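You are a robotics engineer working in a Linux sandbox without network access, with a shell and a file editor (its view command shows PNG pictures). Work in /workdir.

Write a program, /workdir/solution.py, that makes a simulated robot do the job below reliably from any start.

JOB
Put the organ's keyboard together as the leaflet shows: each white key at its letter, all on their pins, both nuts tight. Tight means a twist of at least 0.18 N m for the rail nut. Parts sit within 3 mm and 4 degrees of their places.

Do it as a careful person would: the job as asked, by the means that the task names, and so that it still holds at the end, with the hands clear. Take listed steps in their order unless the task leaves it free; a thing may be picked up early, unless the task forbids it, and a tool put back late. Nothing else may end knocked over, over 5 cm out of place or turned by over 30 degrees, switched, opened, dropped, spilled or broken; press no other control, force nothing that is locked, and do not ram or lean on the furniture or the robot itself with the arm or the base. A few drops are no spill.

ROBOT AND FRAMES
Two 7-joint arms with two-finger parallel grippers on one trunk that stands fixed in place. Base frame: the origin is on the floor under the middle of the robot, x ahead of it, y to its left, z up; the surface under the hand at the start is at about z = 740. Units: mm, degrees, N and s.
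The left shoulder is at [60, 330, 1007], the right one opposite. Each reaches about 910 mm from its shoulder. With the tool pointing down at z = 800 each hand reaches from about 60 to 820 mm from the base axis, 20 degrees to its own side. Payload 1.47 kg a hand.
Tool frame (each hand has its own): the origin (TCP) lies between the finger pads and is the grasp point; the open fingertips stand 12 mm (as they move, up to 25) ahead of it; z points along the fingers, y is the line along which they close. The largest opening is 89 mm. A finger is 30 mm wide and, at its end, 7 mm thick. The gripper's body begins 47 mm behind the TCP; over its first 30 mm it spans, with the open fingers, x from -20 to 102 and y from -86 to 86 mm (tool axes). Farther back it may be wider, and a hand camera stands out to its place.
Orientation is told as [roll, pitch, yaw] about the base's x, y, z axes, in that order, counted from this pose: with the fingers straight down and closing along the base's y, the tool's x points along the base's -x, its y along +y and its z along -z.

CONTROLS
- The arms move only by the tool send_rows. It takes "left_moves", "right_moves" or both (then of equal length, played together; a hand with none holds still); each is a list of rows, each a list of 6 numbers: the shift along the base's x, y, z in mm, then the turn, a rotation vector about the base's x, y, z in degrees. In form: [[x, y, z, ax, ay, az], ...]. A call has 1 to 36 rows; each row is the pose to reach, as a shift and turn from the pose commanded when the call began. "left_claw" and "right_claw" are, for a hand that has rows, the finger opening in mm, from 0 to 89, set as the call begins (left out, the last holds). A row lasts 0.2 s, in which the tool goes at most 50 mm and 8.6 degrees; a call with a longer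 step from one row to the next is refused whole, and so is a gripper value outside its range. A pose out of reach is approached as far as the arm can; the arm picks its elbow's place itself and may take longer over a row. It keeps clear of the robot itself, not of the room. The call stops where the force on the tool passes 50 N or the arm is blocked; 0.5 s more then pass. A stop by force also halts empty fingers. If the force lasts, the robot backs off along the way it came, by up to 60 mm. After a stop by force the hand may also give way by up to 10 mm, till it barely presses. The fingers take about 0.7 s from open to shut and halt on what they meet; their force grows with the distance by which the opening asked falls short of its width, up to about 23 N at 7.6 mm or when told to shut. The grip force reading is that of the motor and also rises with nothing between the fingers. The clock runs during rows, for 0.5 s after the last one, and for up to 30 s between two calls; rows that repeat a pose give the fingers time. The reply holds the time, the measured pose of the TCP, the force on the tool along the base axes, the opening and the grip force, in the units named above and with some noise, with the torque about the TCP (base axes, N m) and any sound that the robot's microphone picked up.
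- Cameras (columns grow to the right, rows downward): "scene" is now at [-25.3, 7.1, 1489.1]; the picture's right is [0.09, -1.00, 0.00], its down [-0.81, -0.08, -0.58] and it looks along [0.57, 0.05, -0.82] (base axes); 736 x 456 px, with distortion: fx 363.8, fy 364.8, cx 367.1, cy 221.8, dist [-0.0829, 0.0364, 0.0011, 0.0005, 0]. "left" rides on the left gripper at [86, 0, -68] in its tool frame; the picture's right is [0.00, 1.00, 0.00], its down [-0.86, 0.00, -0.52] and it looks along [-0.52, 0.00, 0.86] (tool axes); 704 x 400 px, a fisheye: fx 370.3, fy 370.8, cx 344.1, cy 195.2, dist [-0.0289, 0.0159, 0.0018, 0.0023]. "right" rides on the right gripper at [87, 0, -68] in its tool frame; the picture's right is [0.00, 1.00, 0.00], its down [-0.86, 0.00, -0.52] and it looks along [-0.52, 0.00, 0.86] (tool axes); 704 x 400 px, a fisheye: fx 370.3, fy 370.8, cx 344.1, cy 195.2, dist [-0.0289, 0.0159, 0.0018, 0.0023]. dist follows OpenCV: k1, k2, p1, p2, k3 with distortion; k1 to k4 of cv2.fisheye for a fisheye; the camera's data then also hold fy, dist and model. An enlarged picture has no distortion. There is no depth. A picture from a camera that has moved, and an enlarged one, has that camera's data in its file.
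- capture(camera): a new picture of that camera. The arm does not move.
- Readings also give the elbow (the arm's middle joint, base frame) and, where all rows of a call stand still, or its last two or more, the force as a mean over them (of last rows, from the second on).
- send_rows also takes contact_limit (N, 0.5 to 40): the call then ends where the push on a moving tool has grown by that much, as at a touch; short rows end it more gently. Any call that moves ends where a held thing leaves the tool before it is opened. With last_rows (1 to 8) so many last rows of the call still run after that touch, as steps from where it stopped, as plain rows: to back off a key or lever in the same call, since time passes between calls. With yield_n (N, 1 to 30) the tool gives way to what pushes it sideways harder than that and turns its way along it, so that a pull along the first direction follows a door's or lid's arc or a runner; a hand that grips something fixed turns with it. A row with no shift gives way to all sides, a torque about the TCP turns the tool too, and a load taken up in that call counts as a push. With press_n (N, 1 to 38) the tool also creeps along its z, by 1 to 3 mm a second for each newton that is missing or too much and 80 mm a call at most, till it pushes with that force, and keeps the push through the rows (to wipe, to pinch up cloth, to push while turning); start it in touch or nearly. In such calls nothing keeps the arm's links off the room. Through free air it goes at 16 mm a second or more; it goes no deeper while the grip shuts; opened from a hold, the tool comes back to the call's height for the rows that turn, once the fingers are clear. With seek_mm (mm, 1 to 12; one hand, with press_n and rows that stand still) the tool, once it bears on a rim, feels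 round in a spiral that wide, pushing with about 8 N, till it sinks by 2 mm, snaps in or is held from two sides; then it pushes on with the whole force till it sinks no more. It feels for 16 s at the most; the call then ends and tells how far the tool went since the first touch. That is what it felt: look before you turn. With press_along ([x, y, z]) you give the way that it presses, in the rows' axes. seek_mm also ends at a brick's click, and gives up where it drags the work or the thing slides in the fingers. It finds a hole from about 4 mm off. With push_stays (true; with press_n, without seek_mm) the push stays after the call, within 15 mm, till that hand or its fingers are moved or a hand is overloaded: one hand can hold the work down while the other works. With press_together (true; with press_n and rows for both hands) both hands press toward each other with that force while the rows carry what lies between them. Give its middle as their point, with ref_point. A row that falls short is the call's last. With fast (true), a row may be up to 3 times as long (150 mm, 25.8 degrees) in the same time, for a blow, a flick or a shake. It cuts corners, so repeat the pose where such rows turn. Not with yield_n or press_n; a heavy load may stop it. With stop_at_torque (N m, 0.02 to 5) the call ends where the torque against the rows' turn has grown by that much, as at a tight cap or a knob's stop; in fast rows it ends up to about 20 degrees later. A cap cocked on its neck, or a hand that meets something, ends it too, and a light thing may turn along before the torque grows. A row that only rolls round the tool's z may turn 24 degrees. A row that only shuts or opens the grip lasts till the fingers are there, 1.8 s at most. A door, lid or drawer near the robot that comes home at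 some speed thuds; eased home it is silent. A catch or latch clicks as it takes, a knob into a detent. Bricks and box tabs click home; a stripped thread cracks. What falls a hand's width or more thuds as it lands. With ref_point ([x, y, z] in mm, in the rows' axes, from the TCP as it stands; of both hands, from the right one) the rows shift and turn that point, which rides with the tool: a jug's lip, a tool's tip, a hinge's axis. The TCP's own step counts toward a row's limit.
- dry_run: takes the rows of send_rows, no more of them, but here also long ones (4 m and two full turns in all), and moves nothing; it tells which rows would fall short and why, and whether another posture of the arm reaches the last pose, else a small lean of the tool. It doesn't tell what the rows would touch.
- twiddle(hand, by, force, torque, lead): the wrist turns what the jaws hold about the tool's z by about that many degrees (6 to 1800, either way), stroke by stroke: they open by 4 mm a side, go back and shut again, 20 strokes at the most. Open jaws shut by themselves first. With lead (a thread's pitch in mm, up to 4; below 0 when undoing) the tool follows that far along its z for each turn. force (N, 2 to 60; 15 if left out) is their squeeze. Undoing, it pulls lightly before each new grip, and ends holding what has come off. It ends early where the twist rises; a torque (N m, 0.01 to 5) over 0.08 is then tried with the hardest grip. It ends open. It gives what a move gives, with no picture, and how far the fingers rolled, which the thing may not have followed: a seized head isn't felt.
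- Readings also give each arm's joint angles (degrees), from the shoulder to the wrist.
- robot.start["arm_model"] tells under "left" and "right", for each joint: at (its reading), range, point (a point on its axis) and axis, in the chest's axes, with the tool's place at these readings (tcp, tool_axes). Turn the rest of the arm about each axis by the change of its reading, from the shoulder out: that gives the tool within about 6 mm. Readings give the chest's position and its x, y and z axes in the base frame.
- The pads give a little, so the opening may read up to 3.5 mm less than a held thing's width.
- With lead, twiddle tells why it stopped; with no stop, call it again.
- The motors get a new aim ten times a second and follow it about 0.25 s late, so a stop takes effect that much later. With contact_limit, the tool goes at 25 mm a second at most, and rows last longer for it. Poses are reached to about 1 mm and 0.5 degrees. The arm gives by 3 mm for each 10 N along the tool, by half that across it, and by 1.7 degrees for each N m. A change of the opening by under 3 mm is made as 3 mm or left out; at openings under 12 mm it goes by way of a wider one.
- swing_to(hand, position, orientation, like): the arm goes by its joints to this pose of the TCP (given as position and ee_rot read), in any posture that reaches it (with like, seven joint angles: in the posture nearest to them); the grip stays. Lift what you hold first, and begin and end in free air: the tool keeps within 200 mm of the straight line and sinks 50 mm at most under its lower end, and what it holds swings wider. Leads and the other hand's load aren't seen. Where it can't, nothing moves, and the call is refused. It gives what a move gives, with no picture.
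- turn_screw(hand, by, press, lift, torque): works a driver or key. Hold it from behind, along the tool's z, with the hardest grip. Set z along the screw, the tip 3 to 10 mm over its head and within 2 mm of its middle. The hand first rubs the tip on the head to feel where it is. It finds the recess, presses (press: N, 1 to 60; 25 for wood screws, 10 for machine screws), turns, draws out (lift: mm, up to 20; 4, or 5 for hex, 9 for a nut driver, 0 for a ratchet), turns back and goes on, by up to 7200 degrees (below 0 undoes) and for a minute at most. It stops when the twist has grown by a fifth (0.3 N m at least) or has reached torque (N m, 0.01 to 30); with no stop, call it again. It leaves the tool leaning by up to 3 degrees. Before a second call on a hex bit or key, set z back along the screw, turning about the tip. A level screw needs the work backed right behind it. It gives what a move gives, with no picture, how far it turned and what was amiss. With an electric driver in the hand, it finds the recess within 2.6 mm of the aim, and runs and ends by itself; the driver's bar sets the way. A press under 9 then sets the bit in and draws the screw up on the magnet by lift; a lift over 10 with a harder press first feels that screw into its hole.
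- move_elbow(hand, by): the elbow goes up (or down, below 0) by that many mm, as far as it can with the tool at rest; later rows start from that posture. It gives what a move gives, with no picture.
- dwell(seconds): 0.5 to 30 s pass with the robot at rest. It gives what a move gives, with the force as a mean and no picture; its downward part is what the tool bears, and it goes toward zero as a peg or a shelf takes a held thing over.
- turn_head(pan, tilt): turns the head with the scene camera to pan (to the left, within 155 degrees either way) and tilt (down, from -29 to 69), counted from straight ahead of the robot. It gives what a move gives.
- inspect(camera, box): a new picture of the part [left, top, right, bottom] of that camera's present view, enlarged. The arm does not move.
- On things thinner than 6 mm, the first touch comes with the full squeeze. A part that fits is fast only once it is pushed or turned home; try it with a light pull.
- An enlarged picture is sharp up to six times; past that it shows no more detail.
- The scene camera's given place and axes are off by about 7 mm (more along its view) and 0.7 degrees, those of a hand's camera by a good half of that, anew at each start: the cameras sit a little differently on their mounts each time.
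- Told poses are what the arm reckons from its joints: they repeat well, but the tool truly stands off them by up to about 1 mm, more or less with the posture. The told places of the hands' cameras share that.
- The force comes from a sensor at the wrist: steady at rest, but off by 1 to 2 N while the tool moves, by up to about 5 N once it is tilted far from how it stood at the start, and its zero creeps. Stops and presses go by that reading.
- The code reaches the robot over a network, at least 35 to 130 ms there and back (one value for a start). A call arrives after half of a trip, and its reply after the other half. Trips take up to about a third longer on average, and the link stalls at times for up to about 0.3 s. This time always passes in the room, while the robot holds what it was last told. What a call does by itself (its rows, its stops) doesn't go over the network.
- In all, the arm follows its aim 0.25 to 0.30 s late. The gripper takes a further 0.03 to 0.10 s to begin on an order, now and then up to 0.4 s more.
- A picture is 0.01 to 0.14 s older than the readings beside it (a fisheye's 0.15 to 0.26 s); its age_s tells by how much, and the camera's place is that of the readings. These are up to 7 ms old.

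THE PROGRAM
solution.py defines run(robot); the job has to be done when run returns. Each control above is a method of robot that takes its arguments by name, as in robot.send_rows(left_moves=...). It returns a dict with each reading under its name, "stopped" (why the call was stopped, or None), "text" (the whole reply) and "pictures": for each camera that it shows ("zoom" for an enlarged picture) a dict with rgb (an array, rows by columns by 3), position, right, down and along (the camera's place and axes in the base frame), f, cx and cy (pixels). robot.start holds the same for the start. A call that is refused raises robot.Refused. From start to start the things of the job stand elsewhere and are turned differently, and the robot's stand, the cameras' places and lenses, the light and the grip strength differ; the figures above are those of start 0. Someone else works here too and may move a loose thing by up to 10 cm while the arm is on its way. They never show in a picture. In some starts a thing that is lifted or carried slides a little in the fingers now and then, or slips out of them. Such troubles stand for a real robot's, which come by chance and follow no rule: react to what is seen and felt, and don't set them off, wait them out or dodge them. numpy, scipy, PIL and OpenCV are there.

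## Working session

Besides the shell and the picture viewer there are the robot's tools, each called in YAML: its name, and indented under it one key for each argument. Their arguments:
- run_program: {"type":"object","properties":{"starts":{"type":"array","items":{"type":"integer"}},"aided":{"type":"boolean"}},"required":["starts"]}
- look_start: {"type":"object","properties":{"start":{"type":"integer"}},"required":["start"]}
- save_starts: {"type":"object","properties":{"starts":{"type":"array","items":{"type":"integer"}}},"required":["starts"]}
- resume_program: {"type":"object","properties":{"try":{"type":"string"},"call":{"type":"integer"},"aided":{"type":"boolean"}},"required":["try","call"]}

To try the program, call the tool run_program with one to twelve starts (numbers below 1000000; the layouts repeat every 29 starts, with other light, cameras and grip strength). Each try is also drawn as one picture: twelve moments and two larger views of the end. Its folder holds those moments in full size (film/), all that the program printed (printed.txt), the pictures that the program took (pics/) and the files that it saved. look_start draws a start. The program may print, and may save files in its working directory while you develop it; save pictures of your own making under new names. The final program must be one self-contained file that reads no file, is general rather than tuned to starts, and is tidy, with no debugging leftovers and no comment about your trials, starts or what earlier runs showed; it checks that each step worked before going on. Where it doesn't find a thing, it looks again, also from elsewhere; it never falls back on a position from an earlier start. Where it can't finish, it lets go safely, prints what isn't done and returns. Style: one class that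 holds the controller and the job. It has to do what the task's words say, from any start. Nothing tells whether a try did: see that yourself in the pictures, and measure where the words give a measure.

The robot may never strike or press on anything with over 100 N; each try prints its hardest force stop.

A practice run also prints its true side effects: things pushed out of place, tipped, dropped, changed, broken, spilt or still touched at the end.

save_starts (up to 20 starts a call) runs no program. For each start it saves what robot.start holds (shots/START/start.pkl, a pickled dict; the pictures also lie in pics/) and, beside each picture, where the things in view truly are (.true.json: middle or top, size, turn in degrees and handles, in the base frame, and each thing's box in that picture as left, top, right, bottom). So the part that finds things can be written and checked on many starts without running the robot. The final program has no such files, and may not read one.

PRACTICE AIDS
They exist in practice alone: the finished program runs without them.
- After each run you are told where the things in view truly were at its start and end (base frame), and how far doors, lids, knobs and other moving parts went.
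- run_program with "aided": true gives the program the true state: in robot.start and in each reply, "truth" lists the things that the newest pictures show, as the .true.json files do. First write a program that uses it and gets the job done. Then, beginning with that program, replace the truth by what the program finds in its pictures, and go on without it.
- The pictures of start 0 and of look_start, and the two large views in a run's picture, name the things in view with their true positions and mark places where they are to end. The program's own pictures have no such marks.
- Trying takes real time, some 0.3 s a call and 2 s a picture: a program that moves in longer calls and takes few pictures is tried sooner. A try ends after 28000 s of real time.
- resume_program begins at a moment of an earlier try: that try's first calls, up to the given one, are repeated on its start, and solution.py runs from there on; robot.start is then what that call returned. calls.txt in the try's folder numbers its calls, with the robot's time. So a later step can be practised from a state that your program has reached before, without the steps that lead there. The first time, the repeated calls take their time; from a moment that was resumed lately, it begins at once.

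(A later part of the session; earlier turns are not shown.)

```bash
cd /workdir; sed -n 1,440p src/f_job.py
```

```text
# ---------------------------------------------------------------- the controller and the job

class KeyboardAssembler:
    HEAD_POSES = ((0, 53), (16, 48), (-16, 48))
    TIGHT = 0.22
    ATTEMPTS = 16

    def __init__(self, robot):
        self.robot = robot
        self.setbacks = Trouble, robot.Refused, ValueError, IndexError, cv2.error
        self.reading = robot.start
        self.lenses = robot.start['pictures']
        self.aim = {hand: self.tool(hand) for hand in SHOULDERS}
        self.mount = {camera: np.eye(4) for camera in ('scene', *SHOULDERS)}
        self.table = self.bed = self.leaflet = self.held = None
        self.clutter = np.zeros((0, 3))
        self.seats = seats_in_order()
        self.loose, self.lost, self.failed = [], [], []
        self.leads, self.scans = self.look_around(), 0

    # ---- moving

    def tool(self, hand):
        turn = Rotation.from_euler('xyz', self.reading[f'{hand}_ee_rot'], degrees=True)
        return frame(self.reading[f'{hand}_position'], turn.as_rotvec(degrees=True)) @ DOWN

    def width(self, hand):
        return self.reading[f'{hand}_gripper_width']

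    def joint(self, hand, number):
        return self.reading[f'{hand}_joint angles'][number - 1]

    def load(self, hand):
        return self.held if self.held and self.held.hand == hand else None

    def send(self, hand, poses, opening=None, **options):
        """Plays poses as rows; returns why the robot stopped, or None."""
        claw = {} if opening is None else {f'{hand}_claw': float(opening)}
        for first in range(0, len(poses), 36):
            batch = poses[first:first + 36]
            rows = [step_between(self.aim[hand], pose).tolist() for pose in batch]
            self.reading = self.robot.send_rows(**{f'{hand}_moves': rows}, **claw, **options)
            stopped, claw = self.reading['stopped'], {}
            distance, angle = apart(self.tool(hand), batch[-1])
            self.aim[hand] = self.tool(hand) if stopped or distance > 3 or angle > 1.5 else batch[-1]
            if stopped:
                break
        if stopped and self.held:
            self.reading = self.robot.dwell(seconds=0.5)
        self.check_held()
        return stopped

    def move(self, hand, poses, opening=None):
        """A move through free air, which has to arrive."""
        stopped = self.send(hand, poses + poses[-1:], opening)
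        distance, angle = apart(self.tool(hand), poses[-1])
        if stopped or distance > 5 or angle > 3:
            self.failed.append((hand, poses[-1]))
            raise Trouble(f'the {hand} hand did not arrive: {stopped or "it fell short"}')

    def straight(self, hand, target, stride=40):
        self.move(hand, glide(hand, self.aim[hand], target, stride))

    def feel(self, hand, target, limit):
        """Goes slowly to a pose until something pushes back; returns the distance left."""
        self.send(hand, glide(hand, self.aim[hand], target, 2.5) + [target], contact_limit=limit)
        return apart(self.tool(hand), target)[0]

    def rise(self, hand, height):
        """Goes straight up to a height above the table, unless the hand is higher."""
        if (short := TABLE + height - self.aim[hand][2, 3]) > 1:
            self.send(hand, glide(hand, self.aim[hand], raised(self.aim[hand], short), 15))

    def set_fingers(self, hand, opening):
        self.send(hand, [self.aim[hand]], opening)
        return self.width(hand)

    def swing(self, hand, tool):
        """Goes to a pose by the joints, into the plain posture with the elbow on top; tells whether it could."""
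        mirror = 1 if hand == 'right' else -1
        x, y, _ = tool[:3, 3] - SHOULDERS[hand]
        like = [mirror * np.degrees(np.arctan2(y, x)), -40, 0, 105, 0, 80, mirror * twist_of(hand, tool)]
        turn = Rotation.from_matrix((tool @ DOWN)[:3, :3]).as_euler('xyz', degrees=True)
        try:
            self.reading = self.robot.swing_to(hand=hand, position=tool[:3, 3].tolist(), orientation=turn.tolist(),
                                               like=[float(angle) for angle in like])
        except self.robot.Refused:
            return False
        self.aim[hand] = self.tool(hand)
        self.check_held()
        return True

    def parked(self, hand):
        return apart(self.aim[hand], resting(hand))[0] < 10

    def park(self, hand):
        """Takes a hand up and out of the way of the other hand and of the head camera."""
        if self.parked(hand):
            return
        self.rise(hand, 115)
        for height in (200, 300, 400):
            x, _, z = self.aim[hand][:3, 3]
            clear = shifted(self.aim[hand], (-np.clip(x - 550, 0, 150), 0, max(0, TABLE + height - z)))
            self.send(hand, glide(hand, self.aim[hand], clear))
            if self.swing(hand, resting(hand)):
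                return
        raise Trouble(f'the {hand} hand finds no way to its resting place')

    def untwist(self, hand):
        """Undoes a drifted elbow or a wrist bent backward, which would run the joints into their limits.

        The wrist only swings back with an empty hand.
        """
        if self.joint(hand, 6) < 0 and not self.load(hand):
            self.park(hand)
            return
        if abs(self.joint(hand, 3)) > 18:
            self.reading = self.robot.move_elbow(hand=hand, by=150)
        if abs(self.joint(hand, 3)) > 40:
            self.rise(hand, 130)
            self.swing(hand, self.aim[hand])

    def set_out(self, hand, target):
        """Clears the way for a hand and sets its posture."""
        if not self.load(OTHER[hand]):
            self.park(OTHER[hand])
        distance, angle = apart(self.aim[hand], target)
        if not self.parked(hand) and (distance > 100 or angle > 20):
            self.untwist(hand)
        if self.parked(hand):
            via = 0.75 * target[:3, 3] + 0.25 * resting(hand)[:3, 3]
            via[2] = max(via[2], TABLE + 220)
            self.swing(hand, tool_pose(hand, via, DOWN[:3, 2], twist_of(hand, target)))

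    def travel(self, hand, target, opening=None):
        """Goes to a pose by a way that keeps the hand and its load clear of everything known."""
        self.set_out(hand, target)
        start, room, load = self.aim[hand], self.room(), self.load(hand)
        fingers = gripper(round(max(opening or 0, self.width(hand))))

        def clearance(tool):
            free = gap(KINDS[load.name].shape, tool @ inverse(load.grip), room) if load else 30
            return min(free, gap(fingers, tool, room), MOST_STRETCH + 1 - stretch_of(hand, tool))

        wanted, best = min(8, clearance(start), clearance(target)) - 0.5, None
        lowest = 0 if apart(start, target)[0] < 200 else 105
        for level, pull in itertools.product((lowest, 115, 135, 170, 240, 320), (0, 70, 160, 260)):
            ends = [raised(pose, max(0, TABLE + level - pose[2, 3])) for pose in (start, target)]
            pulled = [shifted(pose, (-np.clip(pose[0, 3] - 330, 0, pull), 0, 0)) for pose in ends]
            stops = [start, ends[0], *pulled, ends[1], target]
            legs = [(a, b) for a, b in zip(stops, stops[1:]) if max(apart(a, b)) > 0.01]
            if any(abs(twist_of(hand, b)) > 168 for _, b in legs):
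                continue
            free = wanted
            for pose in itertools.chain.from_iterable(glide(hand, a, b, 14) for a, b in legs):
                free = min(free, clearance(pose))
                if best and free <= best[0]:
                    break
            if best is None or free > best[0]:
                best = free, legs
            if free >= wanted:
                break
        if best is None or best[0] < min(wanted, 0.5):
            self.failed.append((hand, target))
            raise Trouble(f'the {hand} hand has no free way')
        poses = [pose for a, b in best[1] for pose in glide(hand, a, b, 30 if load else 45) + [b]]
        self.move(hand, poses or [target], opening)

    def settle(self, place):
        """Brings the held part to a place as exactly as the joints' friction lets it."""
        hand = self.held.hand
        aim = target = place @ self.held.grip
        for _ in range(5):
            self.straight(hand, aim)
            error = misplaced(self.held.name, self.held_pose(), place)
            if abs(error[:, :2]).max() < 0.45 and abs(error[:, 2]).max() < 1.2:
                return
            step = 0.7 * step_between(self.tool(hand), target)
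            aim = frame(aim[:3, 3] + step[:3], step[3:]) @ frame(-aim[:3, 3]) @ aim

    # ---- what is known of the room

    def things(self, without=()):
        """The organ, the leaflet and the parts, each as (shape, pose)."""
        parts = [seat.part for seat in self.seats if seat.part] + self.loose
        return [(BED, self.bed), (LEAFLET, self.leaflet),
                *solids_of(part for part in parts if all(part is not other for other in without))]

    def room(self, without=()):
        """Points on everything in the way, each with the margin to keep from it."""
        clouds = [(top_side(shape, pose), 4 if shape is LEAFLET else 0.5) for shape, pose in self.things(without)]
        points = [np.c_[cloud, np.full(len(cloud), margin)] for cloud, margin in [*clouds, (self.clutter, 8)]]
        return Record(points=np.concatenate(points), walls=(self.table[0] - 20, self.table[1] + 20))

    def missing(self):
        """The names of the parts that are still needed and whose place is not known."""
        needed = Counter(seat.name for seat in self.seats if not seat.part)
        return list((needed - Counter(part.name for part in self.loose)).elements())

    def forget(self, part):
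        self.loose = [other for other in self.loose if other is not part]
        for seat in self.seats:
            if seat.part is part:
                seat.part = None

    def lose(self, part):
        """Notes that a part has to be looked for round the place where it was last."""
        self.forget(part)
        self.lost.append(centre_of(part))

    def held_pose(self):
        return self.tool(self.held.hand) @ inverse(self.held.grip)

    def unhold(self):
        part, self.held = Record(name=self.held.name, pose=self.held_pose()), None
        return part

    def check_held(self):
        if self.held and self.width(self.held.hand) < self.held.width - 4:
            part = self.unhold()
            self.lose(part)
            self.leads = self.look_around()
            raise Trouble(f'the {part.name} part slipped out of the fingers')

    # ---- looking

    def picture(self, camera, box):
        shot = self.robot.inspect(camera=camera, box=[float(side) for side in box])['pictures']['zoom']
        view = make_view(shot, [(gripper(round(self.width(hand))), self.tool(hand)) for hand in SHOULDERS])
        view.pose = (view.pose if camera == 'scene' else self.tool(camera) @ HAND_CAMERA) @ self.mount[camera]
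        return view

    def overview(self, pan, tilt):
        """The table from the head camera, stitched from enlarged pictures."""
        for hand in SHOULDERS:
            self.park(hand)
        self.reading = self.robot.turn_head(pan=pan, tilt=tilt)
        boxes = [(0, 0, 736, 456)] + [(x, y, x + 246, y + 152) for y in (75, 210) for x in (10, 245, 480)]
        return stitch([self.picture('scene', box) for box in boxes], 1100)

    def close_up(self, hand, points):
        """A hand camera's picture that holds as much of the points as it can."""
        lens = self.lenses[hand]
        local = carry(inverse(self.tool(hand) @ HAND_CAMERA), points)
        slopes = (local[:, :2] / np.maximum(local[:, 2:], 10)).clip(-1.2, 1.2)
        middle = ((slopes.min(0) + slopes.max(0)) / 2).clip(-0.5, 0.5)
        half = np.clip(max(np.ptp(slopes, axis=0).max() * 0.55, 90 / np.median(local[:, 2])), 0.4, 0.95)
        rays = middle + [(-half, 0), (half, 0), (0, 0)]
        radius = np.linalg.norm(rays, axis=1, keepdims=True) + 1e-9
        pixels = lens['f'] * np.arctan(radius) * rays / radius + (lens['cx'], lens['cy'])
        row = np.clip((pixels[:, 1].min() + pixels[:, 1].max()) / 2, 8, 392)
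        return self.picture(hand, (max(pixels[0, 0], 0), row - 8, min(pixels[1, 0], 704), row + 8))

    def get_bearings(self):
        """Finds table, organ and leaflet, calibrates the three cameras on the organ, and finds the parts."""
        for pan, tilt in self.HEAD_POSES:
            view = self.overview(pan, tilt)
            try:
                seen = find_bed(view)
                self.table, self.leaflet = find_table(view), find_leaflet(view, seen)
                break
            except Trouble as trouble:
                print(f'{trouble}; looking again')
        else:
            raise Trouble('organ and leaflet were not found')
        self.bed = flat(*seen[:2, 3], TABLE, yaw_of(seen))
        self.bed = flat(*np.mean([self.calibrate(hand) for hand in SHOULDERS], axis=0))
        self.mount['scene'] = inverse(view.pose) @ self.bed @ inverse(seen) @ view.pose
        view.pose = view.pose @ self.mount['scene']
        self.table, self.leaflet = find_table(view), find_leaflet(view, self.bed)
        self.loose, self.clutter = find_parts(view, self.missing(), self.things(), self.table)

    def calibrate(self, hand):
        """Finds how a hand's camera sits from views all round the organ; returns the organ's x, y, z and yaw."""
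        sightings, room, blockers = [], self.room(), self.things()[1:]
        offsets = around(28, 2), around(28, 2), around(12, 4), STILL, STILL, around(1.5, 1.5)
        for twist, height in ((-135, 150), (-45, 150), (45, 150), (135, 150), (90, 190), (0, 190), (-90, 190)):
            tool = tool_pose(hand, carry(self.bed, (-85, 0, height)), DOWN[:3, 2], twist) @ frame((30, 0, 0))
            while stretch_of(hand, tool) > 625 or gap(gripper(89), tool, room) < 20:
                tool = tool_pose(hand, tool[:3, 3] + 10 * unit(SHOULDERS[hand] - tool[:3, 3]), DOWN[:3, 2], twist)
            self.travel(hand, tool, 89)
            view = self.close_up(hand, carry(self.bed, BED.corners))
            pose = search([view], BED, self.bed, blockers, offsets)
            found = fit([view], BED, pose, blockers, (10, 10, 10, 2, 2, 2), (10, 8, 6, 4, 3, 2, 2))
            if found.support > 0.45:
                sightings.append((view.pose, inverse(view.pose) @ found.pose))
            if len(sightings) == 4:
                break
        if len(sightings) < 3:
            raise Trouble(f'the {hand} camera does not make out the organ')

        def misfit(x):
            errors = [step_between(camera @ frame(x[:3], x[3:6]) @ seen, flat(*x[6:])) / np.repeat((0.6, 0.15), 3)
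                      for camera, seen in sightings]
            return np.concatenate([*errors, x[:6] / np.repeat((8, 1), 3), [(x[8] - TABLE) / 0.3]])

        x = optimize.least_squares(misfit, np.r_[np.zeros(6), self.bed[:3, 3], yaw_of(self.bed)], loss='soft_l1').x
        self.mount[hand] = frame(x[:3], x[3:6])
        return x[6:]

    def sight(self, hand, part):
        """Measures a loose part and its neighbours with the hand camera above it, and makes sure of its kind."""
        view = self.close_up(hand, carry(part.pose, KINDS[part.name].shape.corners * 1.1))
        blockers = self.things([part])
        if stands_on_table(part.pose):
            whites = [seat.name for seat in self.seats if seat.name in WHITE_KEYS and not seat.part]
            found = match(view, whites if part.name in whites else [part.name], middle_of(part.name, part.pose),
                          blockers, (9, 9, 15 if part.name == 'nut' else 3))[0]
        else:
            found = refit([view], part, blockers)
        if found.support < 0.45 or letter_shows(view, found.name, found.pose, blockers) is False:
            self.lose(part)
            raise Trouble(f'the {part.name} part does not lie as it was seen')
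        for other in self.loose:
            if other.name == found.name != part.name:
                other.name = part.name
        part.name, part.pose = found.name, found.pose
        for other in self.loose:
            if other is not part and stands_on_table(other.pose) and near_each_other(part, other):
                middle = middle_of(other.name, other.pose)
                seen = match(view, [other.name], middle, self.things([other]), (3, 6, 1.5))[0]
                if seen.support > 0.6 and seen.seen > 50:
                    other.pose = seen.pose

    def look_down_on(self, centre):
        """Four pictures from a hand camera above a point of the table, from other places each time."""
        self.scans += 1
        hand = min(SHOULDERS, key=lambda each: np.linalg.norm(SHOULDERS[each] - centre))
        outward, room = unit((centre - SHOULDERS[hand]) * (1, 1, 0)), self.room()
        tool = tool_pose(hand, centre + (0, 0, 200), unit(0.45 * outward - (0, 0, 1)), 0)
        tool = shifted(tool, centre + (0, 0, 300 + 15 * (self.scans % 3)) - (tool @ HAND_CAMERA)[:3, 3])
        tools = [shifted(tool, carry(flat(yaw=yaw + 30 * self.scans), 45 * outward)) for yaw in range(0, 360, 90)]
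        for _ in range(40):
            if all(reaches(hand, tool) and gap(gripper(89), tool, room) > 15 for tool in tools):
                break
            tools = [shifted(tool, 10 * unit((400, 0, TABLE) - centre)) for tool in tools]
        views = []
        for tool in tools:
            self.travel(hand, tool, 89)
            views.append(self.picture(hand, (75, 187, 613, 203)))
        return views

    def scan(self, centre):
        """Finds the parts round a point of the table afresh, however they lie."""
        centre = np.r_[np.clip(centre[:2], self.table[0] + 60, self.table[1] - 60), TABLE]
        views = self.look_down_on(centre)
        for part in self.loose:
            if np.linalg.norm(centre_of(part) - centre) < SCAN_REACH:
                found = refit(views, part, self.things([part]))
                if found.support > 0.55:
                    part.pose = found.pose
                elif found.support < 0.4 and found.seen > len(KINDS[part.name].shape.points):
                    self.forget(part)
        points = relief(views, centre)
        while self.missing() and (found := find_stray(views, self.missing(), points, self.things(), self.table)):
            self.loose.append(found)
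            self.clutter = self.clutter[distances(self.clutter, KINDS[found.name].shape, found.pose) > 75]

    def look_around(self):
        """Leads to the missing parts: places to scan, each with the part that the head camera takes to be there."""
        for pan, tilt in self.HEAD_POSES:
            view = self.overview(pan, tilt)
            parts, self.clutter = find_parts(view, self.missing(), self.things(), self.table)
            places = [carry(self.bed, BED.middle)]
            yield from ((centre_of(part), part) for part in parts)
            for patch in odd_patches(view, self.things(), self.table):
                if len(places) < 6 and np.linalg.norm(places - patch.mean(0), axis=1).min() > 100:
                    places.append(patch.mean(0))
            yield from ((place, None) for place in places)

    def account_for_parts(self):
        """Scans where parts were lost, and follows the leads as long as any part is missing."""
        while self.lost:
            self.scan(self.lost.pop())
        while self.missing() and (lead := next(self.leads, None)):
            place, part = lead
            self.scan(place)
            if part and part.name in self.missing():
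                self.loose.append(part)

    def bed_in(self, view):
        """The organ's pose as this very picture shows it, so that the arm's and the camera's errors cancel."""
        blockers = self.things()[1:] + ([(KINDS[self.held.name].shape, self.held_pose())] if self.held else [])
        offsets = around(3, 0.6), around(3, 0.6), around(2, 1), STILL, STILL, STILL
        pose = search([view], BED, self.bed, blockers, offsets)
        return fit([view], BED, pose, blockers, np.repeat((1.5, 0.2), 3), (5, 4, 3, 2, 2), self.bed).pose

    def measure_held(self, also=np.zeros((0, 3))):
        """Finds how the part lies in the fingers: it tips between the pads easily, and slides along them seldom."""
        held, expected, blockers = self.held, self.held_pose(), self.things()
        pads = carry(held.grip, (0, 0, tips_ahead(held.width) - 4))
        shape = Record(**{**vars(KINDS[held.name].shape), 'middle': pads})
        views = [self.close_up(held.hand, np.r_[carry(expected, shape.corners), also])]
        if held.name in PLAIN_BARS:
            near_end = shape.corners[shape.corners @ held.grip[:3, 0] > 0]
            views.append(self.close_up(held.hand, carry(expected, near_end)))
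        axes = [0, 1, 2, 3, 4, 5] if abs(held.grip[1, 1]) > 0.7 else [0, 2, 1, 3, 5, 4]
        found = fit(views, shape, expected, blockers, np.take((0.5, 0.5, 0.25, 0.3, 0.5, 0.4), axes), (5, 4, 3, 2, 2))
        for reach, rise, tip in ((1, 0.5, 6), (4, 2, 4), (9, 5, 8), (24, 9, 21)):
            if found.support < 0.78:
                offsets = (around(reach, 1 + reach / 40), around(0.6, 0.6), around(rise, 1 + rise / 20),
                           STILL, around(tip, 0.4 + tip / 20), STILL)
                pose = search(views, shape, expected, blockers, [offsets[axis] for axis in axes])
                leeway = np.take((reach / 2, 0.5, rise / 2, 0.3, 1.5, 0.4), axes)
                slid = fit(views, shape, pose, blockers, leeway, (4, 3, 2, 2))
                slid.support -= 0.025 * np.sqrt(reach)
                found = max(found, slid, key=lambda each: each.support)
        held.measured = found.support > 0.35
        if not held.measured:
            raise Trouble(f'the {held.name} part does not lie in the fingers as it should')
        held.grip = inverse(found.pose) @ self.tool(held.hand)
        return views[0]

    # ---- planning

    def strain(self, hand, tool):
        """A cost for poses near the arm's limits, and for those like one that has failed."""
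        steps = [step_between(tool, pose) for other, pose in self.failed if other == hand]
        alike = sum(np.hypot(*step[:2]) < 15 and np.linalg.norm(step[3:]) < 10 for step in steps)
        beyond = abs(twist_of(hand, tool)) - 135, stretch_of(hand, tool) - 610, 3 * (20 - bend_of(hand, tool))
        return np.maximum(beyond, 0).sum() / 3 + 25 * alike

    def approach(self, hand, part, grip, room, turn=0):
        """The tool pose and the opening to take a part with a grip, or None. A turn skews the fingers to a bar."""
        pivot = side_frame(part.name, grip.side) @ flat(grip.hold)
        tool = part.pose @ pivot @ flat(yaw=turn) @ inverse(pivot) @ grip.pose
        look, skew = drawn_back(tool, LOOK_HEIGHT), 0 if part.name == 'nut' else turn
        lean = np.degrees(np.arccos(np.clip(-tool[2, 2], -1, 1)))
        if lean > 62 or not (reaches(hand, tool) and reaches(hand, look)) or gap(gripper(LOOK_OPENING), look, room) < 4:
            return None
        for spare in (25, 35, 45, 55) if skew else (9, 5):
            opening = min(round(grip.width + spare), 89)
            if gap(gripper(opening), tool, room) > 1 and gap(gripper(opening), drawn_back(tool, 20), room) > 1:
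                cost = grip.cost + 8 * (spare == 5) + abs(skew) + max(0, lean - abs(grip.pitch)) / 2
                return Record(hand=hand, part=part, grip=grip, tool=tool, opening=opening, seat_pose=None,
                              cost=cost + self.strain(hand, tool))
        return None
```

```bash
cd /workdir; sed -n 441,870p src/f_job.py
```

```text
    @staticmethod
    def release_height(seat, hand, grip, width, place, room, spare):
        """How far above its place a part must be let go for the fingers to stay clear, or None."""
        tool, fingers = place @ grip, gripper(round(width + 4.5))
        if not (reaches(hand, tool, spare) and reaches(hand, raised(tool, seat.entry + 20), spare)):
            return None
        heights = span(0, min(seat.engaged - 3, 17), 1)
        lowest = bisect.bisect(heights, False, key=lambda height: gap(fingers, raised(tool, height), room) > 0.6)
        return heights[lowest] if lowest < len(heights) else None

    def ways(self, name, side):
        """The hands and grips that get a part with this side up to its seat, or else nearer to upright."""
        if side:
            return turnings(name, side)
        seat = next(seat for seat in self.seats if seat.name == name and not seat.part)
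        room, ways = self.room(self.loose), []
        for hand, grip in itertools.product(SHOULDERS, grips_for(name, 0)):
            options = []
            for pose in seat.poses if abs(grip.pitch) <= 25 and grip.cost <= 38 else ():
                height = self.release_height(seat, hand, grip.pose, grip.width, self.bed @ pose, room, 10)
                if height is not None:
                    cost = height + self.strain(hand, self.bed @ pose @ grip.pose)
                    options.append(Record(hand=hand, grip=grip, pose=pose, cost=cost))
            ways += sorted(options, key=lambda way: way.cost)[:1]
        return sorted(ways, key=lambda way: way.cost + way.grip.cost)

    def direct_plan(self, part, ways, room):
        """The cheapest way to take a part by one of the ways that get it on, or None."""
        best = None
        for way in ways:
            if best and way.cost + way.grip.cost >= best.cost:
                break
            for spin in spins_for(part.name, way.grip.side):
                if plan := self.approach(way.hand, part, way.grip, room, spin):
                    plan.cost, plan.seat_pose = plan.cost + way.cost, way.pose
                    best = plan if best is None or plan.cost < best.cost else best
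        return best

    def fetch_plan(self, part, side, room, others):
        """The cheapest way to take a part at all; a skew grip turns a bar on the table as the fingers close."""
        shape, best = KINDS[part.name].shape, None
        skews = () if part.name == 'nut' or lies_on_something(part) else (15, -15, 30, -30, 45, -45)
        turns = *spins_for(part.name, side, 10), *skews
        for grip, turn, hand in itertools.product(grips_for(part.name, side), turns, SHOULDERS):
            swept = np.linspace(0, turn, abs(turn) // 5 + 1)[1:] if skews else ()
            if best and grip.cost + 5 * len(swept) >= best.cost:
                continue
            plan, pivot = self.approach(hand, part, grip, room, turn), side_frame(part.name, side) @ flat(grip.hold)
            if plan and (best is None or plan.cost < best.cost) and all(
                    gap(shape, raised(part.pose @ pivot @ flat(yaw=yaw) @ inverse(pivot), 3), others) > 2
                    for yaw in swept):
                best = plan
        return best

    def plan(self, parts, hands=tuple(SHOULDERS)):
        """The best way to take one of the parts, or None. The hands named are preferred."""
        room, ways = self.room(), functools.lru_cache(self.ways)
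        choices = [(part, side) for part in parts for side in sides_up(part)]
        plans = []
        for (part, side), hand in itertools.product(choices, SHOULDERS):
            if plan := self.direct_plan(part, [way for way in ways(part.name, side) if way.hand == hand], room):
                plan.cost += 30 * (hand not in hands) + 30 * bool(side)
                plans.append(plan)
        if all(plan.cost > 110 for plan in plans):
            for part, side in choices:
                if plan := self.fetch_plan(part, side, room, self.room([part])):
                    plan.cost += 110
                    plans.append(plan)
        return min(plans, key=lambda plan: plan.cost, default=None)

    def resting_place(self, side):
        """A free place for the held part with this side up, if possible one from which it gets on; or None.

        The pose is as far above the table as the fingers need.
        """
        held, room = self.held, self.room()
        fingers, tool = gripper(round(held.width + 12)), lying(held.name, side) @ held.grip
        drop = max(0, 1 - carry(tool, fingers.corners)[:, 2].min())
        if drop > 7:
            return None
        ways, options = self.ways(held.name, side), []
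        for place in free_places(held.name, side, np.array([470, SHOULDERS[held.hand][1] / 3]), room):
            tool = raised(place, drop) @ held.grip
            if (reaches(held.hand, raised(tool, LOOK_HEIGHT)) and self.strain(held.hand, tool) == 0
                    and gap(fingers, raised(tool, 5), room) > 4):
                plan = self.direct_plan(Record(name=held.name, pose=place), ways, room)
                options.append((plan.cost - ways[0].cost - ways[0].grip.cost if plan else 999, raised(place, drop)))
                if options[-1][0] < 12 or len(options) > 60:
                    break
        return min(options, key=lambda option: option[0])[1] if options else None

    def fingertip_plan(self, spots, room):
        """The hand and tool pose that put the closed fingers' lowest edge on one of the spots."""
        plans = []
        for spot, hand, yaw, pitch in itertools.product(spots, SHOULDERS, (0, 180), PITCHES):
            tool = (spot @ flat(yaw=yaw) @ frame(turn=(0, pitch, 0)) @ DOWN
                    @ frame((15 * np.sign(pitch), 0, -tips_ahead(0))))
            if reaches(hand, tool) and reaches(hand, raised(tool, 35)):
                cost = abs(pitch) + sum(apart(self.aim[hand], tool)) / 10 + self.strain(hand, tool)
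                plans.append(Record(hand=hand, tool=tool, cost=cost))
        for plan in sorted(plans, key=lambda each: each.cost):
            if gap(gripper(0), raised(plan.tool, 4), room) > 1.5:
                return plan
        raise Trouble('no fingertip can get there')

    # ---- handling one part

    def grasp(self, hand, name, grip, tool):
        """Feels its way to a tool pose and closes the fingers on a part."""
        opening = self.width(hand)
        if self.feel(hand, tool, 5) > 3:
            self.failed.append((hand, tool))
            raise Trouble(f'a finger landed on something by the {name} part')
        width = self.set_fingers(hand, 0)
        if abs(width - grip.width) > 2.2:
            self.failed.append((hand, tool))
            self.set_fingers(hand, opening)
            raise Trouble(f'the fingers closed to {width} mm, not on the {name} part')
        self.held = Record(name=name, hand=hand, grip=grip.pose, side=grip.side, width=width, measured=False)

    def pick_up(self, parts):
        """Takes one of the parts and lifts it clear; returns the plan it followed."""
        plan, looked = self.plan(parts), []
        while plan and plan.hand not in looked:
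            looked.append(plan.hand)
            parts, name = [plan.part], plan.part.name
            self.travel(plan.hand, drawn_back(plan.tool, LOOK_HEIGHT), LOOK_OPENING)
            self.sight(plan.hand, plan.part)
            if plan.part.name != name:
                raise Trouble(f'the key taken for {name} is {plan.part.name}')
            plan = self.plan(parts, [plan.hand])
        if plan is None:
            try:
                self.drag(parts[0])
            finally:
                self.lose(parts[0])
            raise Trouble(f'no hand could get round the {parts[0].name} part')
        self.travel(plan.hand, drawn_back(plan.tool, 40), plan.opening)
        self.forget(plan.part)
        try:
            self.grasp(plan.hand, plan.part.name, plan.grip, plan.tool)
        except Trouble:
            self.lose(plan.part)
            raise
        self.send(plan.hand, glide(plan.hand, self.aim[plan.hand], drawn_back(plan.tool, 42), 10))
        self.measure_held()
        return plan

    def drag(self, part):
        """Draws a part that the fingers cannot get round into the open, with a fingertip on its top."""
        shape, others = KINDS[part.name].shape, self.room([part])
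        top = top_side(shape, part.pose)
        top = top[np.hypot(*(top - centre_of(part))[:, :2].T) < 15]
        spot = *centre_of(part)[:2], top[:, 2].max()
        plan = self.fingertip_plan([flat(*spot, yaw) for yaw in range(0, 180, 45)], self.room())
        homeward = unit((450, 0, spot[2]) - np.array(spot))

        def merit(shift):
            gaps = [min(gap(shape, shifted(part.pose, u * shift + (0, 0, 3)), others),
                        gap(gripper(0), shifted(plan.tool, u * shift), others)) for u in span(0.1, 1, 0.1)]
            moved = Record(name=part.name, pose=shifted(part.pose, shift))
            freed = min(gaps) > 0 and self.fetch_plan(moved, sides_up(part)[0], others, others) is not None
            return np.minimum(gaps, 3).mean() + 3 * freed + (shift @ homeward - np.linalg.norm(shift)) / 200

        shifts = [carry(flat(yaw=yaw), (length, 0, 0)) for length in (45, 100) for yaw in range(0, 360, 20)]
        shift = max((each for each in shifts if reaches(plan.hand, shifted(plan.tool, each), 2)),
                    key=merit, default=10 * homeward)
        self.travel(plan.hand, raised(plan.tool, 30), 0)
        self.feel(plan.hand, raised(plan.tool, -6), 3)
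        start = self.aim[plan.hand]
        self.send(plan.hand, glide(plan.hand, start, shifted(start, shift), 3), press_n=5, press_along=[0, 0, -1])

    def hand_over(self, grip):
        """The other hand takes the held bar with a grip on its next side."""
        name, giver, taker = self.held.name, self.held.hand, OTHER[self.held.hand]
        shape, room = KINDS[name].shape, self.room()
        turned = frame(turn=(-45 if taker == 'left' else 45, 0, 0)) @ flat(yaw=180) @ DOWN @ inverse(grip.pose)
        places = [shifted(turned, (x, y, TABLE + z) - carry(turned, shape.middle))
                  for z in (85, 110, 150) for x in (480, 440) for y in (0, 50, -50)]
        place = min(places, key=lambda each: sum(
            self.strain(hand, each @ pose) + 10 * max(0, 15 - gap(gripper(50), each @ pose, room))
            for hand, pose in ((giver, self.held.grip), (taker, grip.pose))) + 10 * max(0, 15 - gap(shape, each, room)))
        self.travel(giver, place @ self.held.grip)
        self.measure_held()
        if (grip := taking_over(giver, name, self.held.grip)) is None:
            return
        tool, back = self.held_pose() @ grip.pose, frame((0, 0, -75))
        self.travel(taker, tool @ back, grip.width + 14)
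        try:
            self.straight(taker, tool @ frame((0, 0, -35)), stride=15)
            self.grasp(taker, name, grip, tool)
            self.set_fingers(giver, self.width(giver) + 14)
        finally:
            empty = giver if self.load(taker) else taker
            self.straight(empty, self.aim[empty] @ back, stride=15)
        self.measure_held()

    def let_go(self, rise):
        """Opens the fingers a little and draws them up; returns the part as it was left."""
        hand, part = self.held.hand, self.unhold()
        self.set_fingers(hand, self.width(hand) + 4.5)
        self.send(hand, glide(hand, self.aim[hand], raised(self.aim[hand], rise), 12))
        return part

    def put_down(self):
        """Lays the held part on a free spot of the table, as nearly upright as the grip allows."""
        side, place = next(((side, place) for side in (0, 1, 3, 2) if (place := self.resting_place(side)) is not None),
                           (None, None))
        if place is None:
            raise Trouble(f'there is no room to put the {self.held.name} part down')
        held = self.held
        self.travel(held.hand, raised(place, 42) @ held.grip)
        if held.measured:
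            self.measure_held()
            self.travel(held.hand, raised(place, 42) @ held.grip)
        left = self.feel(held.hand, raised(place, -1.5) @ held.grip, 2.5)
        if left > 7 and held.measured:
            footprint = carry(place, KINDS[held.name].shape.skin[:, :3])[:, :2]
            self.clutter = np.r_[self.clutter, ring(footprint, TABLE + left)]
            raise Trouble(f'something lies where the {held.name} part was to be put down')
        part = self.let_go(45)
        if held.measured and side == held.side == 0:
            part.pose = flat(*part.pose[:2, 3], TABLE, yaw_of(part.pose))
            self.loose.append(part)
        else:
            self.lose(part)

    # ---- seating a part

    def line_up(self, seat, pose):
        """Holds the part above its seat; returns the organ's pose as seen from there, and the height to let go at."""
        held, hover = self.held, self.bed @ raised(pose, seat.entry + 14)
        for _ in range(3):
            self.travel(held.hand, hover @ held.grip)
            view = self.measure_held(carry(self.bed, BED.corners))
            height = self.release_height(seat, held.hand, held.grip, held.width, self.bed @ pose, self.room(), 0)
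            if height is not None and abs(misplaced(held.name, self.held_pose(), hover)).max() < 4:
                return self.bed_in(view), height
            if height is None:
                break
        raise Trouble(f'the {held.name} part has slid too far in the fingers')

    def slide_on(self, place, entry, height):
        """Lets the held part down over its pins or studs; a first touch is only the rim of a hole."""
        self.settle(raised(place, entry))
        target, left = raised(self.aim[self.held.hand], height - entry), np.inf
        for limit in (3, 6, 6, 6):
            before, left = left, self.feel(self.held.hand, target, limit)
            if left < 1.5 or left > before - 1:
                break

    def slot_in(self, place, height):
        """Works the strip into its slots: one end first, then along to that slot's back, then the other end."""
        hand, grip = self.held.hand, self.held.grip
        sign = -1 if grip[0, 3] > 0 else 1
        first_end = np.array([110 * sign, 0, 0])

        def pose(inward, across, up, tilt, swing):
            return nudged(place, np.array([-sign * inward, across, up, 0, sign * tilt, swing]), first_end)

        wiggle, low = np.sin(np.arange(25) * np.pi / 4), max(height, 15)
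        poses = [pose(4, 1.3 * wave, up, 3, 0) for wave, up in zip(wiggle, np.linspace(25, low, 25))]
        poses += [pose(inward, 0, low, 3, 0) for inward in np.linspace(4, -1.2, 6)]
        poses += [pose(-1.2, 0, low, tilt, 0.34 * wave) for wave, tilt in zip(wiggle, np.linspace(3, 0, 25))]
        self.settle(raised(poses[0], 3))
        self.send(hand, [each @ grip for each in poses + [pose(0, 0, height, 0, 0)] * 2], contact_limit=20)

    def put_on(self, seat, pose):
        """Lets the held part down on its seat, and lets go once it is seen to be well on its way."""
        hand, name = self.held.hand, self.held.name
        for nudge in ((0, 0), (-1, 0.6), (1, -0.6), (-1, -0.6), (1, 0.6)):
            bed, height = self.line_up(seat, pose)
            if name == 'strip':
                self.slot_in(bed @ pose @ flat(*nudge), height)
            else:
                self.slide_on(bed @ pose @ seat.bias @ flat(*nudge), seat.entry, height)
            self.measure_held()
            if misplaced(name, self.held_pose(), bed @ pose)[:, 2].max() < seat.engaged:
                seat.part = Record(name=name, pose=self.bed @ pose)
                self.let_go(45)
                return
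            self.straight(hand, raised(self.aim[hand], 25), stride=8)
        raise Trouble(f'the {seat.label} does not slide down')

    def height_at(self, spot):
        """Feels with a fingertip how far above a spot the surface is; a part that hangs is helped down gently."""
        plan = self.fingertip_plan([spot], self.room())
        self.travel(plan.hand, raised(plan.tool, 30), 0)
        for limit in (3, 7):
            self.feel(plan.hand, raised(plan.tool, -6), limit)
            if (height := self.tool(plan.hand)[2, 3] - plan.tool[2, 3]) < 2.5:
                break
        self.straight(plan.hand, raised(plan.tool, 30), stride=15)
        return height

    def check_seated(self, seat):
        if any(abs(self.height_at(self.bed @ probe)) > 2.8 for probe in seat.probes):
            self.lose(seat.part)
            raise Trouble(f'the {seat.label} does not sit right')

    # ---- the nuts

    def stroke_plan(self, nut):
        """The hand, grip and sweep for turning a nut in strokes; the tool leans if the stud is far off."""
        room, best = self.room([nut]), None
        for sweep, grip, spin, hand in itertools.product((120, 90, 60), grips_for('nut', 0), spins_for('nut', 0),
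                                                         SHOULDERS):
            cost, start = grip.cost + (120 - sweep) / 3, flat(yaw=spin) @ grip.pose
            if best and cost >= best.cost or abs(grip.pitch) > 25:
                continue
            tools = [nut.pose @ flat(z=rise, yaw=-turn) @ start for turn in span(0, sweep, 15) for rise in (0, -7)]
            twists = [twist_of(hand, tool) for tool in tools]
            cost += max(self.strain(hand, tool) for tool in tools) + abs(np.mean(twists)) / 50
            if (np.ptp(twists) < 180 and (best is None or cost < best.cost) and reaches(hand, raised(tools[0], 40))
                    and all(reaches(hand, tool) and gap(gripper(NUT_OPENING), tool, room) > 0.5 for tool in tools)):
                best = Record(hand=hand, grip=start, width=grip.width, sweep=sweep, cost=cost)
        if best is None:
            raise Trouble('no hand can turn the nut')
        return best

    def stroke(self, plan, place, sink):
        """Turns a nut by one stroke and goes back open; returns the angle at which it resisted, or None."""
        hand = plan.hand
        turn = [raised(place, -sink * u) @ flat(yaw=-plan.sweep * u) @ plan.grip for u in span(0, 1, 6 / plan.sweep)]
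        stopped = self.send(hand, turn[1:], stop_at_torque=self.TIGHT)
        turned = np.clip(-yaw_of(self.tool(hand) @ inverse(place @ plan.grip)), 1, plan.sweep)
        self.set_fingers(hand, NUT_OPENING)
        self.move(hand, [raised(place, -sink) @ flat(yaw=-angle) @ plan.grip for angle in span(0, turned, 8)[-2::-1]])
        return turned if stopped and 'torque' in stopped else None

    def tighten(self, nut):
        """Runs a nut down in strokes until it resists, twice running, with more than the twist wanted."""
        plan = self.stroke_plan(nut)
        hand, resisted = plan.hand, None
        self.travel(hand, raised(nut.pose @ plan.grip, 40), NUT_OPENING)
        place = self.bed_in(self.close_up(hand, carry(self.bed, BED.corners))) @ inverse(self.bed) @ nut.pose
        thread = THREAD_TOP - RAIL_TOP
        if self.feel(hand, place @ plan.grip, 5) > 3:
            self.failed.append((hand, place @ plan.grip))
            raise Trouble('a finger landed on something by the nut')
        for _ in range(12 * 360 // plan.sweep):
            if abs(self.set_fingers(hand, 0) - plan.width) > 3:
                break
            sink = min(plan.sweep / 360, thread)
            before, resisted = resisted, self.stroke(plan, place, sink)
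            place, thread = raised(place, -sink), thread - sink
            if before and resisted and resisted < 50:
                nut.pose = place
                self.rise(hand, 130)
                return
        self.set_fingers(hand, NUT_OPENING)
        self.lose(nut)
        raise Trouble('the nut does not get tight')

    # ---- the job

    def recover(self):
        """Backs off from whatever went wrong, lays down what is held, and finds what is lost."""
        if self.held or self.lost:
            for hand in SHOULDERS:
                self.rise(hand, 115)
        if self.held:
            self.put_down()
        for hand in {hand for hand, _ in self.failed}:
            self.park(hand)
        self.account_for_parts()

    def bring_part(self, seat):
        """Gets a part onto a seat, or a step nearer to it. Parts that lie on others or on the organ go first."""
        parts = [part for part in self.loose if part.name == seat.name]
        leeway = 2.5, 2.5, 7 if seat.name == 'nut' else 2.5
        for part, pose in itertools.product(parts, seat.poses):
            if (abs(misplaced(seat.name, part.pose, self.bed @ pose)) < leeway).all():
                self.forget(part)
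                seat.part = Record(name=seat.name, pose=self.bed @ pose)
                return
        parts = [part for part in self.loose if lies_on_something(part)] or parts
        if not parts:
            raise Trouble(f'no {seat.name} part is in sight')
        plan = self.pick_up(parts)
        if plan.seat_pose is not None and plan.part.name == seat.name:
            self.put_on(seat, plan.seat_pose)
            return
        held = self.held
        if held.side and held.name != 'nut' and (grip := taking_over(held.hand, held.name, held.grip)):
            self.hand_over(grip)
        self.put_down()

    def complete(self, seat):
        self.failed = []
        if not self.missing() or seat.name in self.missing():
            self.leads = self.look_around()
        for _ in range(self.ATTEMPTS):
            try:
                self.recover()
                if not seat.part:
                    self.bring_part(seat)
                if seat.part:
                    self.tighten(seat.part) if seat.name == 'nut' else self.check_seated(seat)
                    seat.done = True
                    return
            except self.setbacks as trouble:
                print(f'{seat.label}: {trouble}')
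        raise Trouble(f'the {seat.label} could not be fitted')

    def withdraw(self):
        """Sets down whatever is still held, right where it is, and takes the hands away."""
        if self.held:
            hand = self.held.hand
            self.feel(hand, raised(self.aim[hand], TABLE + 10 - self.aim[hand][2, 3]), 2.5)
            self.let_go(45)
        for hand in SHOULDERS:
            self.park(hand)

    def run(self):
        try:
            self.get_bearings()
            for seat in self.seats:
                if not seat.done:
                    self.complete(seat)
        except self.setbacks as trouble:
            print(f'Giving up: {trouble}. Not done: {", ".join(seat.label for seat in self.seats if not seat.done)}.')
        with contextlib.suppress(*self.setbacks):
            self.withdraw()


def run(robot):
    KeyboardAssembler(robot).run()
```

View /workdir/tmp/a.jpg

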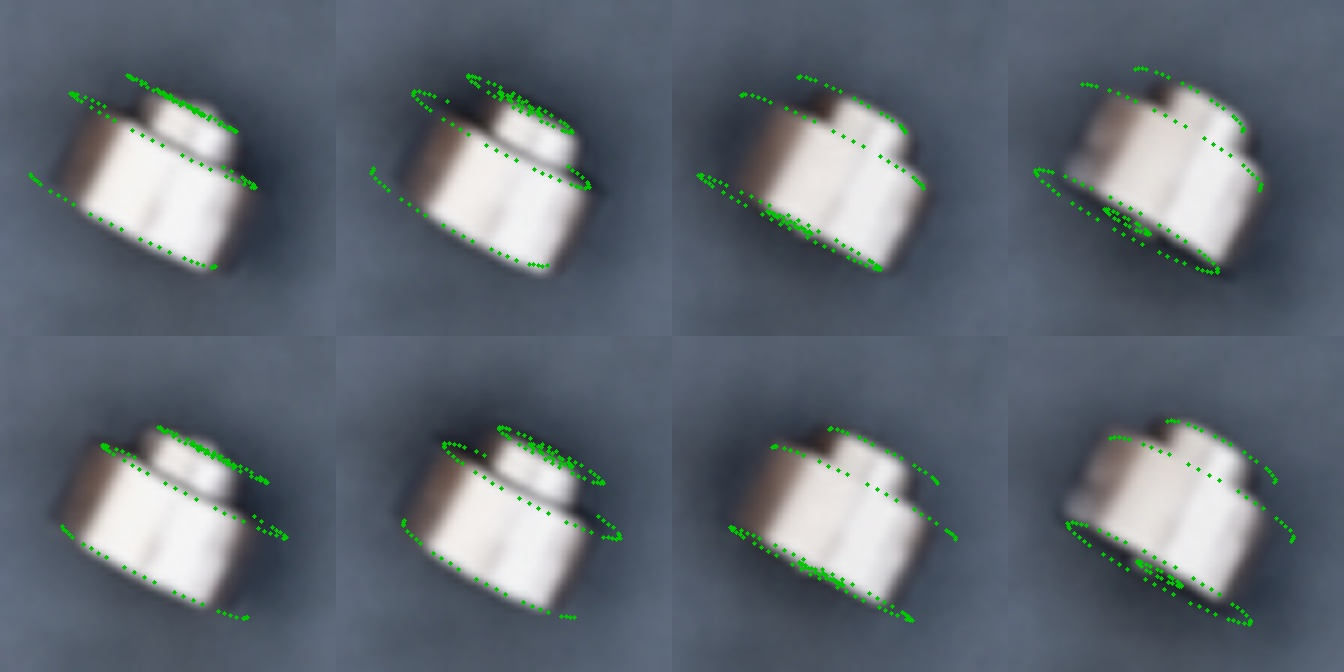

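```bash
cd /workdir/dev; cat ed.py replay.py s5.py tail.py; ls ../runs
```

```text
def sub(f,a,b,n=1):
    f='/workdir/src/'+[x for x in __import__('os').listdir('/workdir/src') if x.startswith(f)][0] if '/' not in f else f
    s=open(f).read(); assert a in s,(f,a); assert n==0 or s.count(a)==n,(f,a,s.count(a)); open(f,'w').write(s.replace(a,b))
from viz import *
def _job(state):
    job=S.KeyboardAssembler.__new__(S.KeyboardAssembler); job.__dict__.update(state); return job
def load(run,kind,call):
    d=pickle.load(open(f'/workdir/runs/{run}/{kind}_{call:04d}.pkl','rb'))
    views=[S.Record(rgb=cv2.imdecode(v['jpg'],1).astype(np.float32),f=v['f'],centre=v['centre'],pose=v['pose'],hands=[(S.gripper(round(w)),p) for w,p in v['hands']]) for v in d['views']]
    return _job(d['state']),views,d.get('hand') or d.get('args')
def state(run,call): return _job(pickle.load(open(f'/workdir/runs/{run}/state_{call:04d}.pkl','rb')))
from replay import *
import re
old=S.fit_anyhow
def fa(*a):
    r=old(*a); log.append((round(a[3]),round(float(r.support),2))); return r
S.fit_anyhow=fa
for run in sys.argv[1:]:
  lines={int(l[1:l.index(' ')]):l.split('found ')[1].strip() for l in open(f'/workdir/runs/{run}/log.txt') if 'SCAN' in l}
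  for call,was in lines.items():
    if 1000<call<1270: continue
    j,views,(centre,)=load(run,'scan',call); log=[]; t=time.time()
    if not j.missing(): continue
    b=S.find_stray(views,j.missing(),S.relief(views,centre),j.things(),j.table)
    print(run[4:],call,log,b and (b.name,S.centre_of(b).round().astype(int).tolist(),b.pose[2,:3].round(1).tolist(),round(float(b.support),2)),f'{time.time()-t:.0f}s | was',was.replace(' missing []',''),flush=True)


# ======== development harness ========
import pickle, time, base64, zlib, traceback
np.set_printoptions(precision=1, suppress=True, linewidth=200)
DEV = Record(calls=0, t0=time.time(), job=None, fits=[])
_fit = fit
def fit(views, shape, pose, blockers, *a, **k):
    r = _fit(views, shape, pose, blockers, *a, **k)
    if len(views) <= 2 and getattr(views[0], 'tag', None): DEV.fits.append((views[-1], shape, Record(**vars(r)), blockers))
    return r
def _name(shape):
    return 'bed' if shape is BED else next((n for n, k in KINDS.items() if k.shape is shape), '?')
def _flush():
    if not DEV.fits: return
    view = DEV.fits[0][0]; best = {}
    for v, s, r, b in DEV.fits:
        k = tuple((carry(r.pose, s.middle)[:2] // 30).tolist())
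        if k not in best or r.support > best[k][1].support: best[k] = (s, r, b)
    print('   fit', view.tag, ' '.join(f'{_name(s)}:{r.support:.2f}' for v, s, r, b in DEV.fits))
    im = np.ascontiguousarray((255 * (view.rgb / 255) ** .75).astype(np.uint8)[..., ::-1])
    for k, (s, r, b) in best.items():
        for u in project(view, carry(r.pose, visible_edges(view, s, r.pose, b)[0])): cv2.circle(im, (int(u[0] + .5), int(u[1] + .5)), 1, (255, 255, 0) if s is BED else (0, 255, 0), -1)
    cv2.imwrite(f'fit_{view.tag}.jpg', im, [cv2.IMWRITE_JPEG_QUALITY, 88]); DEV.fits = []
class Spy:
    def __init__(s, robot): s.r = robot; s.start = robot.start; s.Refused = robot.Refused
    def __getattr__(s, name):
        def call(**k):
            _flush(); DEV.calls += 1
            r = getattr(s.r, name)(**k)
            if r.get('stopped') and 'as much as was asked' not in r['stopped'] and 'torque' not in r['stopped']: print('   STOP', DEV.calls, r['t'], r['stopped'][:90], r['left_position'], r['right_position'])
            if name in ('move_elbow', 'swing_to'): print('   ', name, DEV.calls, k['hand'], _j(DEV.job, k['hand']), '->', np.round(r[k['hand'] + '_joint angles']).astype(int).tolist())
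            for line in r.get('text', '').split('\n'):
                if any(w in line for w in ('thud', 'crack', 'click', 'hear')): print('   HEARD', DEV.calls, line[:120])
            return r
        return call
def _wrap(name, show):
    old = getattr(KeyboardAssembler, name)
    def new(self, *a, **k):
        DEV.before = self.held and self.held.grip
        r = old(self, *a, **k)
        text = show(self, r, *a, **k)
        if text is not None: print(f'[{DEV.calls} t={self.reading["t"]:.0f} real={time.time() - DEV.t0:.0f}] {name}: {text}')
        return r
    setattr(KeyboardAssembler, name, new)
def _light(self):
    s = {k: v for k, v in self.__dict__.items() if k not in ('robot', 'leads', 'setbacks')}
    s['reading'] = {k: v for k, v in s['reading'].items() if k not in ('pictures', 'truth', 'arm_model')}
    s['lenses'] = {c: {k: v for k, v in p.items() if k != 'rgb'} for c, p in s['lenses'].items()}
    return s
def _small(view): return dict(jpg=cv2.imencode('.png', view.rgb.astype(np.uint8))[1], f=view.f, centre=view.centre, pose=view.pose, hands=[(2 * s.solids[0][:, 1].min(), p) for s, p in view.hands])
def _tag(self, view, hand, points):
    view.tag = f'{DEV.calls:04d}'; pickle.dump(dict(state=_light(self), hand=hand, views=[_small(view)]), open(f'view_{view.tag}.pkl', 'wb'))
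def _keep(kind):
    def keep(self, views, *a):
        DEV.views = views = views if isinstance(views, list) else [views]
        pickle.dump(dict(state=_light(self), args=a, views=[_small(v) for v in views]), open(f'{kind}_{DEV.calls:04d}.pkl', 'wb'))
    return keep
def _j(self, h): return np.round(self.reading[h + '_joint angles']).astype(int).tolist()
def _p(p): return f'{p.name}{centre_of(p).round().astype(int).tolist()}' + ('' if stands_on_table(p.pose) else f'up{p.pose[2, :3]}') + f'{getattr(p, "support", 0):.2f}'
def _scanned(self, r, centre):
    ims = []
    for view in DEV.views[:2]:
        im = np.ascontiguousarray((255 * (view.rgb / 255) ** .65).astype(np.uint8)[..., ::-1])
        for p in self.loose:
            s = KINDS[p.name].shape
            for u in project(view, carry(p.pose, visible_edges(view, s, p.pose, self.things([p]))[0])): im[int(u[1] + .5), int(u[0] + .5)] = (0, 255, 0)
        ims.append(im[60:620])
    cv2.imwrite(f'scan_{DEV.calls:04d}.jpg', np.hstack(ims), [cv2.IMWRITE_JPEG_QUALITY, 92])
    new = [p for p in self.loose if not hasattr(p, 'old')]
    for p in new: p.old = 1
    return f'SCAN {centre[:2].round()} found ' + ' '.join(_p(p) for p in new if hasattr(p, 'support')) + f' missing {self.missing()}'
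def _bearings(s, r):
    for p in s.loose: p.old = 1
    return ' '.join(_p(p) for p in s.loose) + f' clutter {len(s.clutter)} missing {s.missing()}'
_wrap('close_up', _tag); _wrap('look_down_on', _keep('scan')); _wrap('overview', _keep('survey')); _wrap('scan', _scanned); _wrap('get_bearings', _bearings)
_wrap('calibrate', lambda s, r, h: f'{h} bed {r} mount {s.mount[h][:3, 3]} {turn_of(s.mount[h])}')
_wrap('pick_up', lambda s, p, *a: f'{p.part.name} {p.hand} side {p.grip.side} hold {p.grip.hold} pitch {p.grip.pitch} open {p.opening} twist {twist_of(p.hand, p.tool):.0f} direct {p.seat_pose is not None} dw {s.held.width - p.grip.width:.1f} {_j(s, p.hand)}')
_wrap('measure_held', lambda s, r, *a: f'{step_between(inverse(DEV.before), inverse(s.held.grip))}')
_wrap('settle', lambda s, r, place: f'{misplaced(s.held.name, s.held_pose(), place).ravel()}')
_wrap('feel', lambda s, r, h, t, l: f'left {r:.1f} F {s.reading[h + "_force"]} stop {bool(s.reading["stopped"])}' if s.held or s.reading['stopped'] else None)
_wrap('bed_in', lambda s, r, *a: f'{step_between(s.bed, r)}')
_wrap('height_at', lambda s, r, *a: f'{r:.1f}')
_wrap('stroke', lambda s, r, p, *a: None if r is None else f'RESIST {r:.0f} of {p.sweep}')
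_wrap('hand_over', lambda s, r, g: f'HANDED to {s.held.hand} side {s.held.side} hold {g.hold} {_j(s, "left")} {_j(s, "right")}')
_wrap('put_down', lambda s, r: f'PUT {_p(s.loose[-1]) if not s.lost else s.lost[-1]}')
_wrap('drag', lambda s, r, p: f'DRAG {_p(p)}')
_wrap('let_go', lambda s, r, *a: next((f'{misplaced(r.name, r.pose, x.part.pose).ravel()}' for x in s.seats if x.part and not x.done), None))
_old_recover = KeyboardAssembler.recover
def _recover(self):
    pickle.dump(_light(self), open(f'state_{DEV.calls:04d}.pkl', 'wb')); print(f'--- {next(s for s in self.seats if not s.done).label} (call {DEV.calls})')
    return _old_recover(self)
KeyboardAssembler.recover = _recover
def run(robot):
    import builtins; log = open('log.txt', 'w', buffering=1); global print
    print = lambda *a: builtins.print(*a, file=log)
    spy = Spy(robot)
    if RESUME is None: job = KeyboardAssembler(spy)
    else:
        job = KeyboardAssembler.__new__(KeyboardAssembler); job.__dict__.update(pickle.loads(zlib.decompress(base64.b64decode(RESUME)))); job.robot = spy; job.setbacks = Trouble, robot.Refused, ValueError, IndexError, cv2.error
        DEV.calls = RESUME_CALL; job.get_bearings = lambda: None; job.leads = job.look_around()
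        globals()['_light'] = (lambda f: lambda s: {k: v for k, v in f(s).items() if k != 'get_bearings'})(_light)
    DEV.job = job
    try: (EXTRA or type(job).run)(job)
    except Exception: print(traceback.format_exc(limit=-4)); builtins.print(traceback.format_exc(limit=-1))
    finally: _flush(); print('END', DEV.calls, f'real={time.time() - DEV.t0:.0f}')
EXTRA = None
002_start1
003_start0
004_start0
005_start0
006_start0
007_start1
008_start0
009_start0
010_start0
011_start0
012_start1
012_start16
013_start13
013_start17
013_start18
013_start2
013_start8
013_start9
014_start0
015_start0
016_start0
017_start0
018_start0
019_start0
019_start3
020_start1
020_start16
020_start17
020_start2
020_start4
020_start5
021_start3
021_start7
022_start17
022_start3
022_start8
022_start9
023_start0
024_start0
025_start0
026_start16
026_start17
026_start3
026_start4
027_start10
027_start6
028_start30
028_start31
028_start34
028_start36
028_start37
028_start38
029_start40
029_start41
029_start42
029_start43
029_start44
029_start47
030_start44
031_start44
032_start29
032_start32
032_start33
032_start35
032_start39
032_start45
032_start46
032_start48
```

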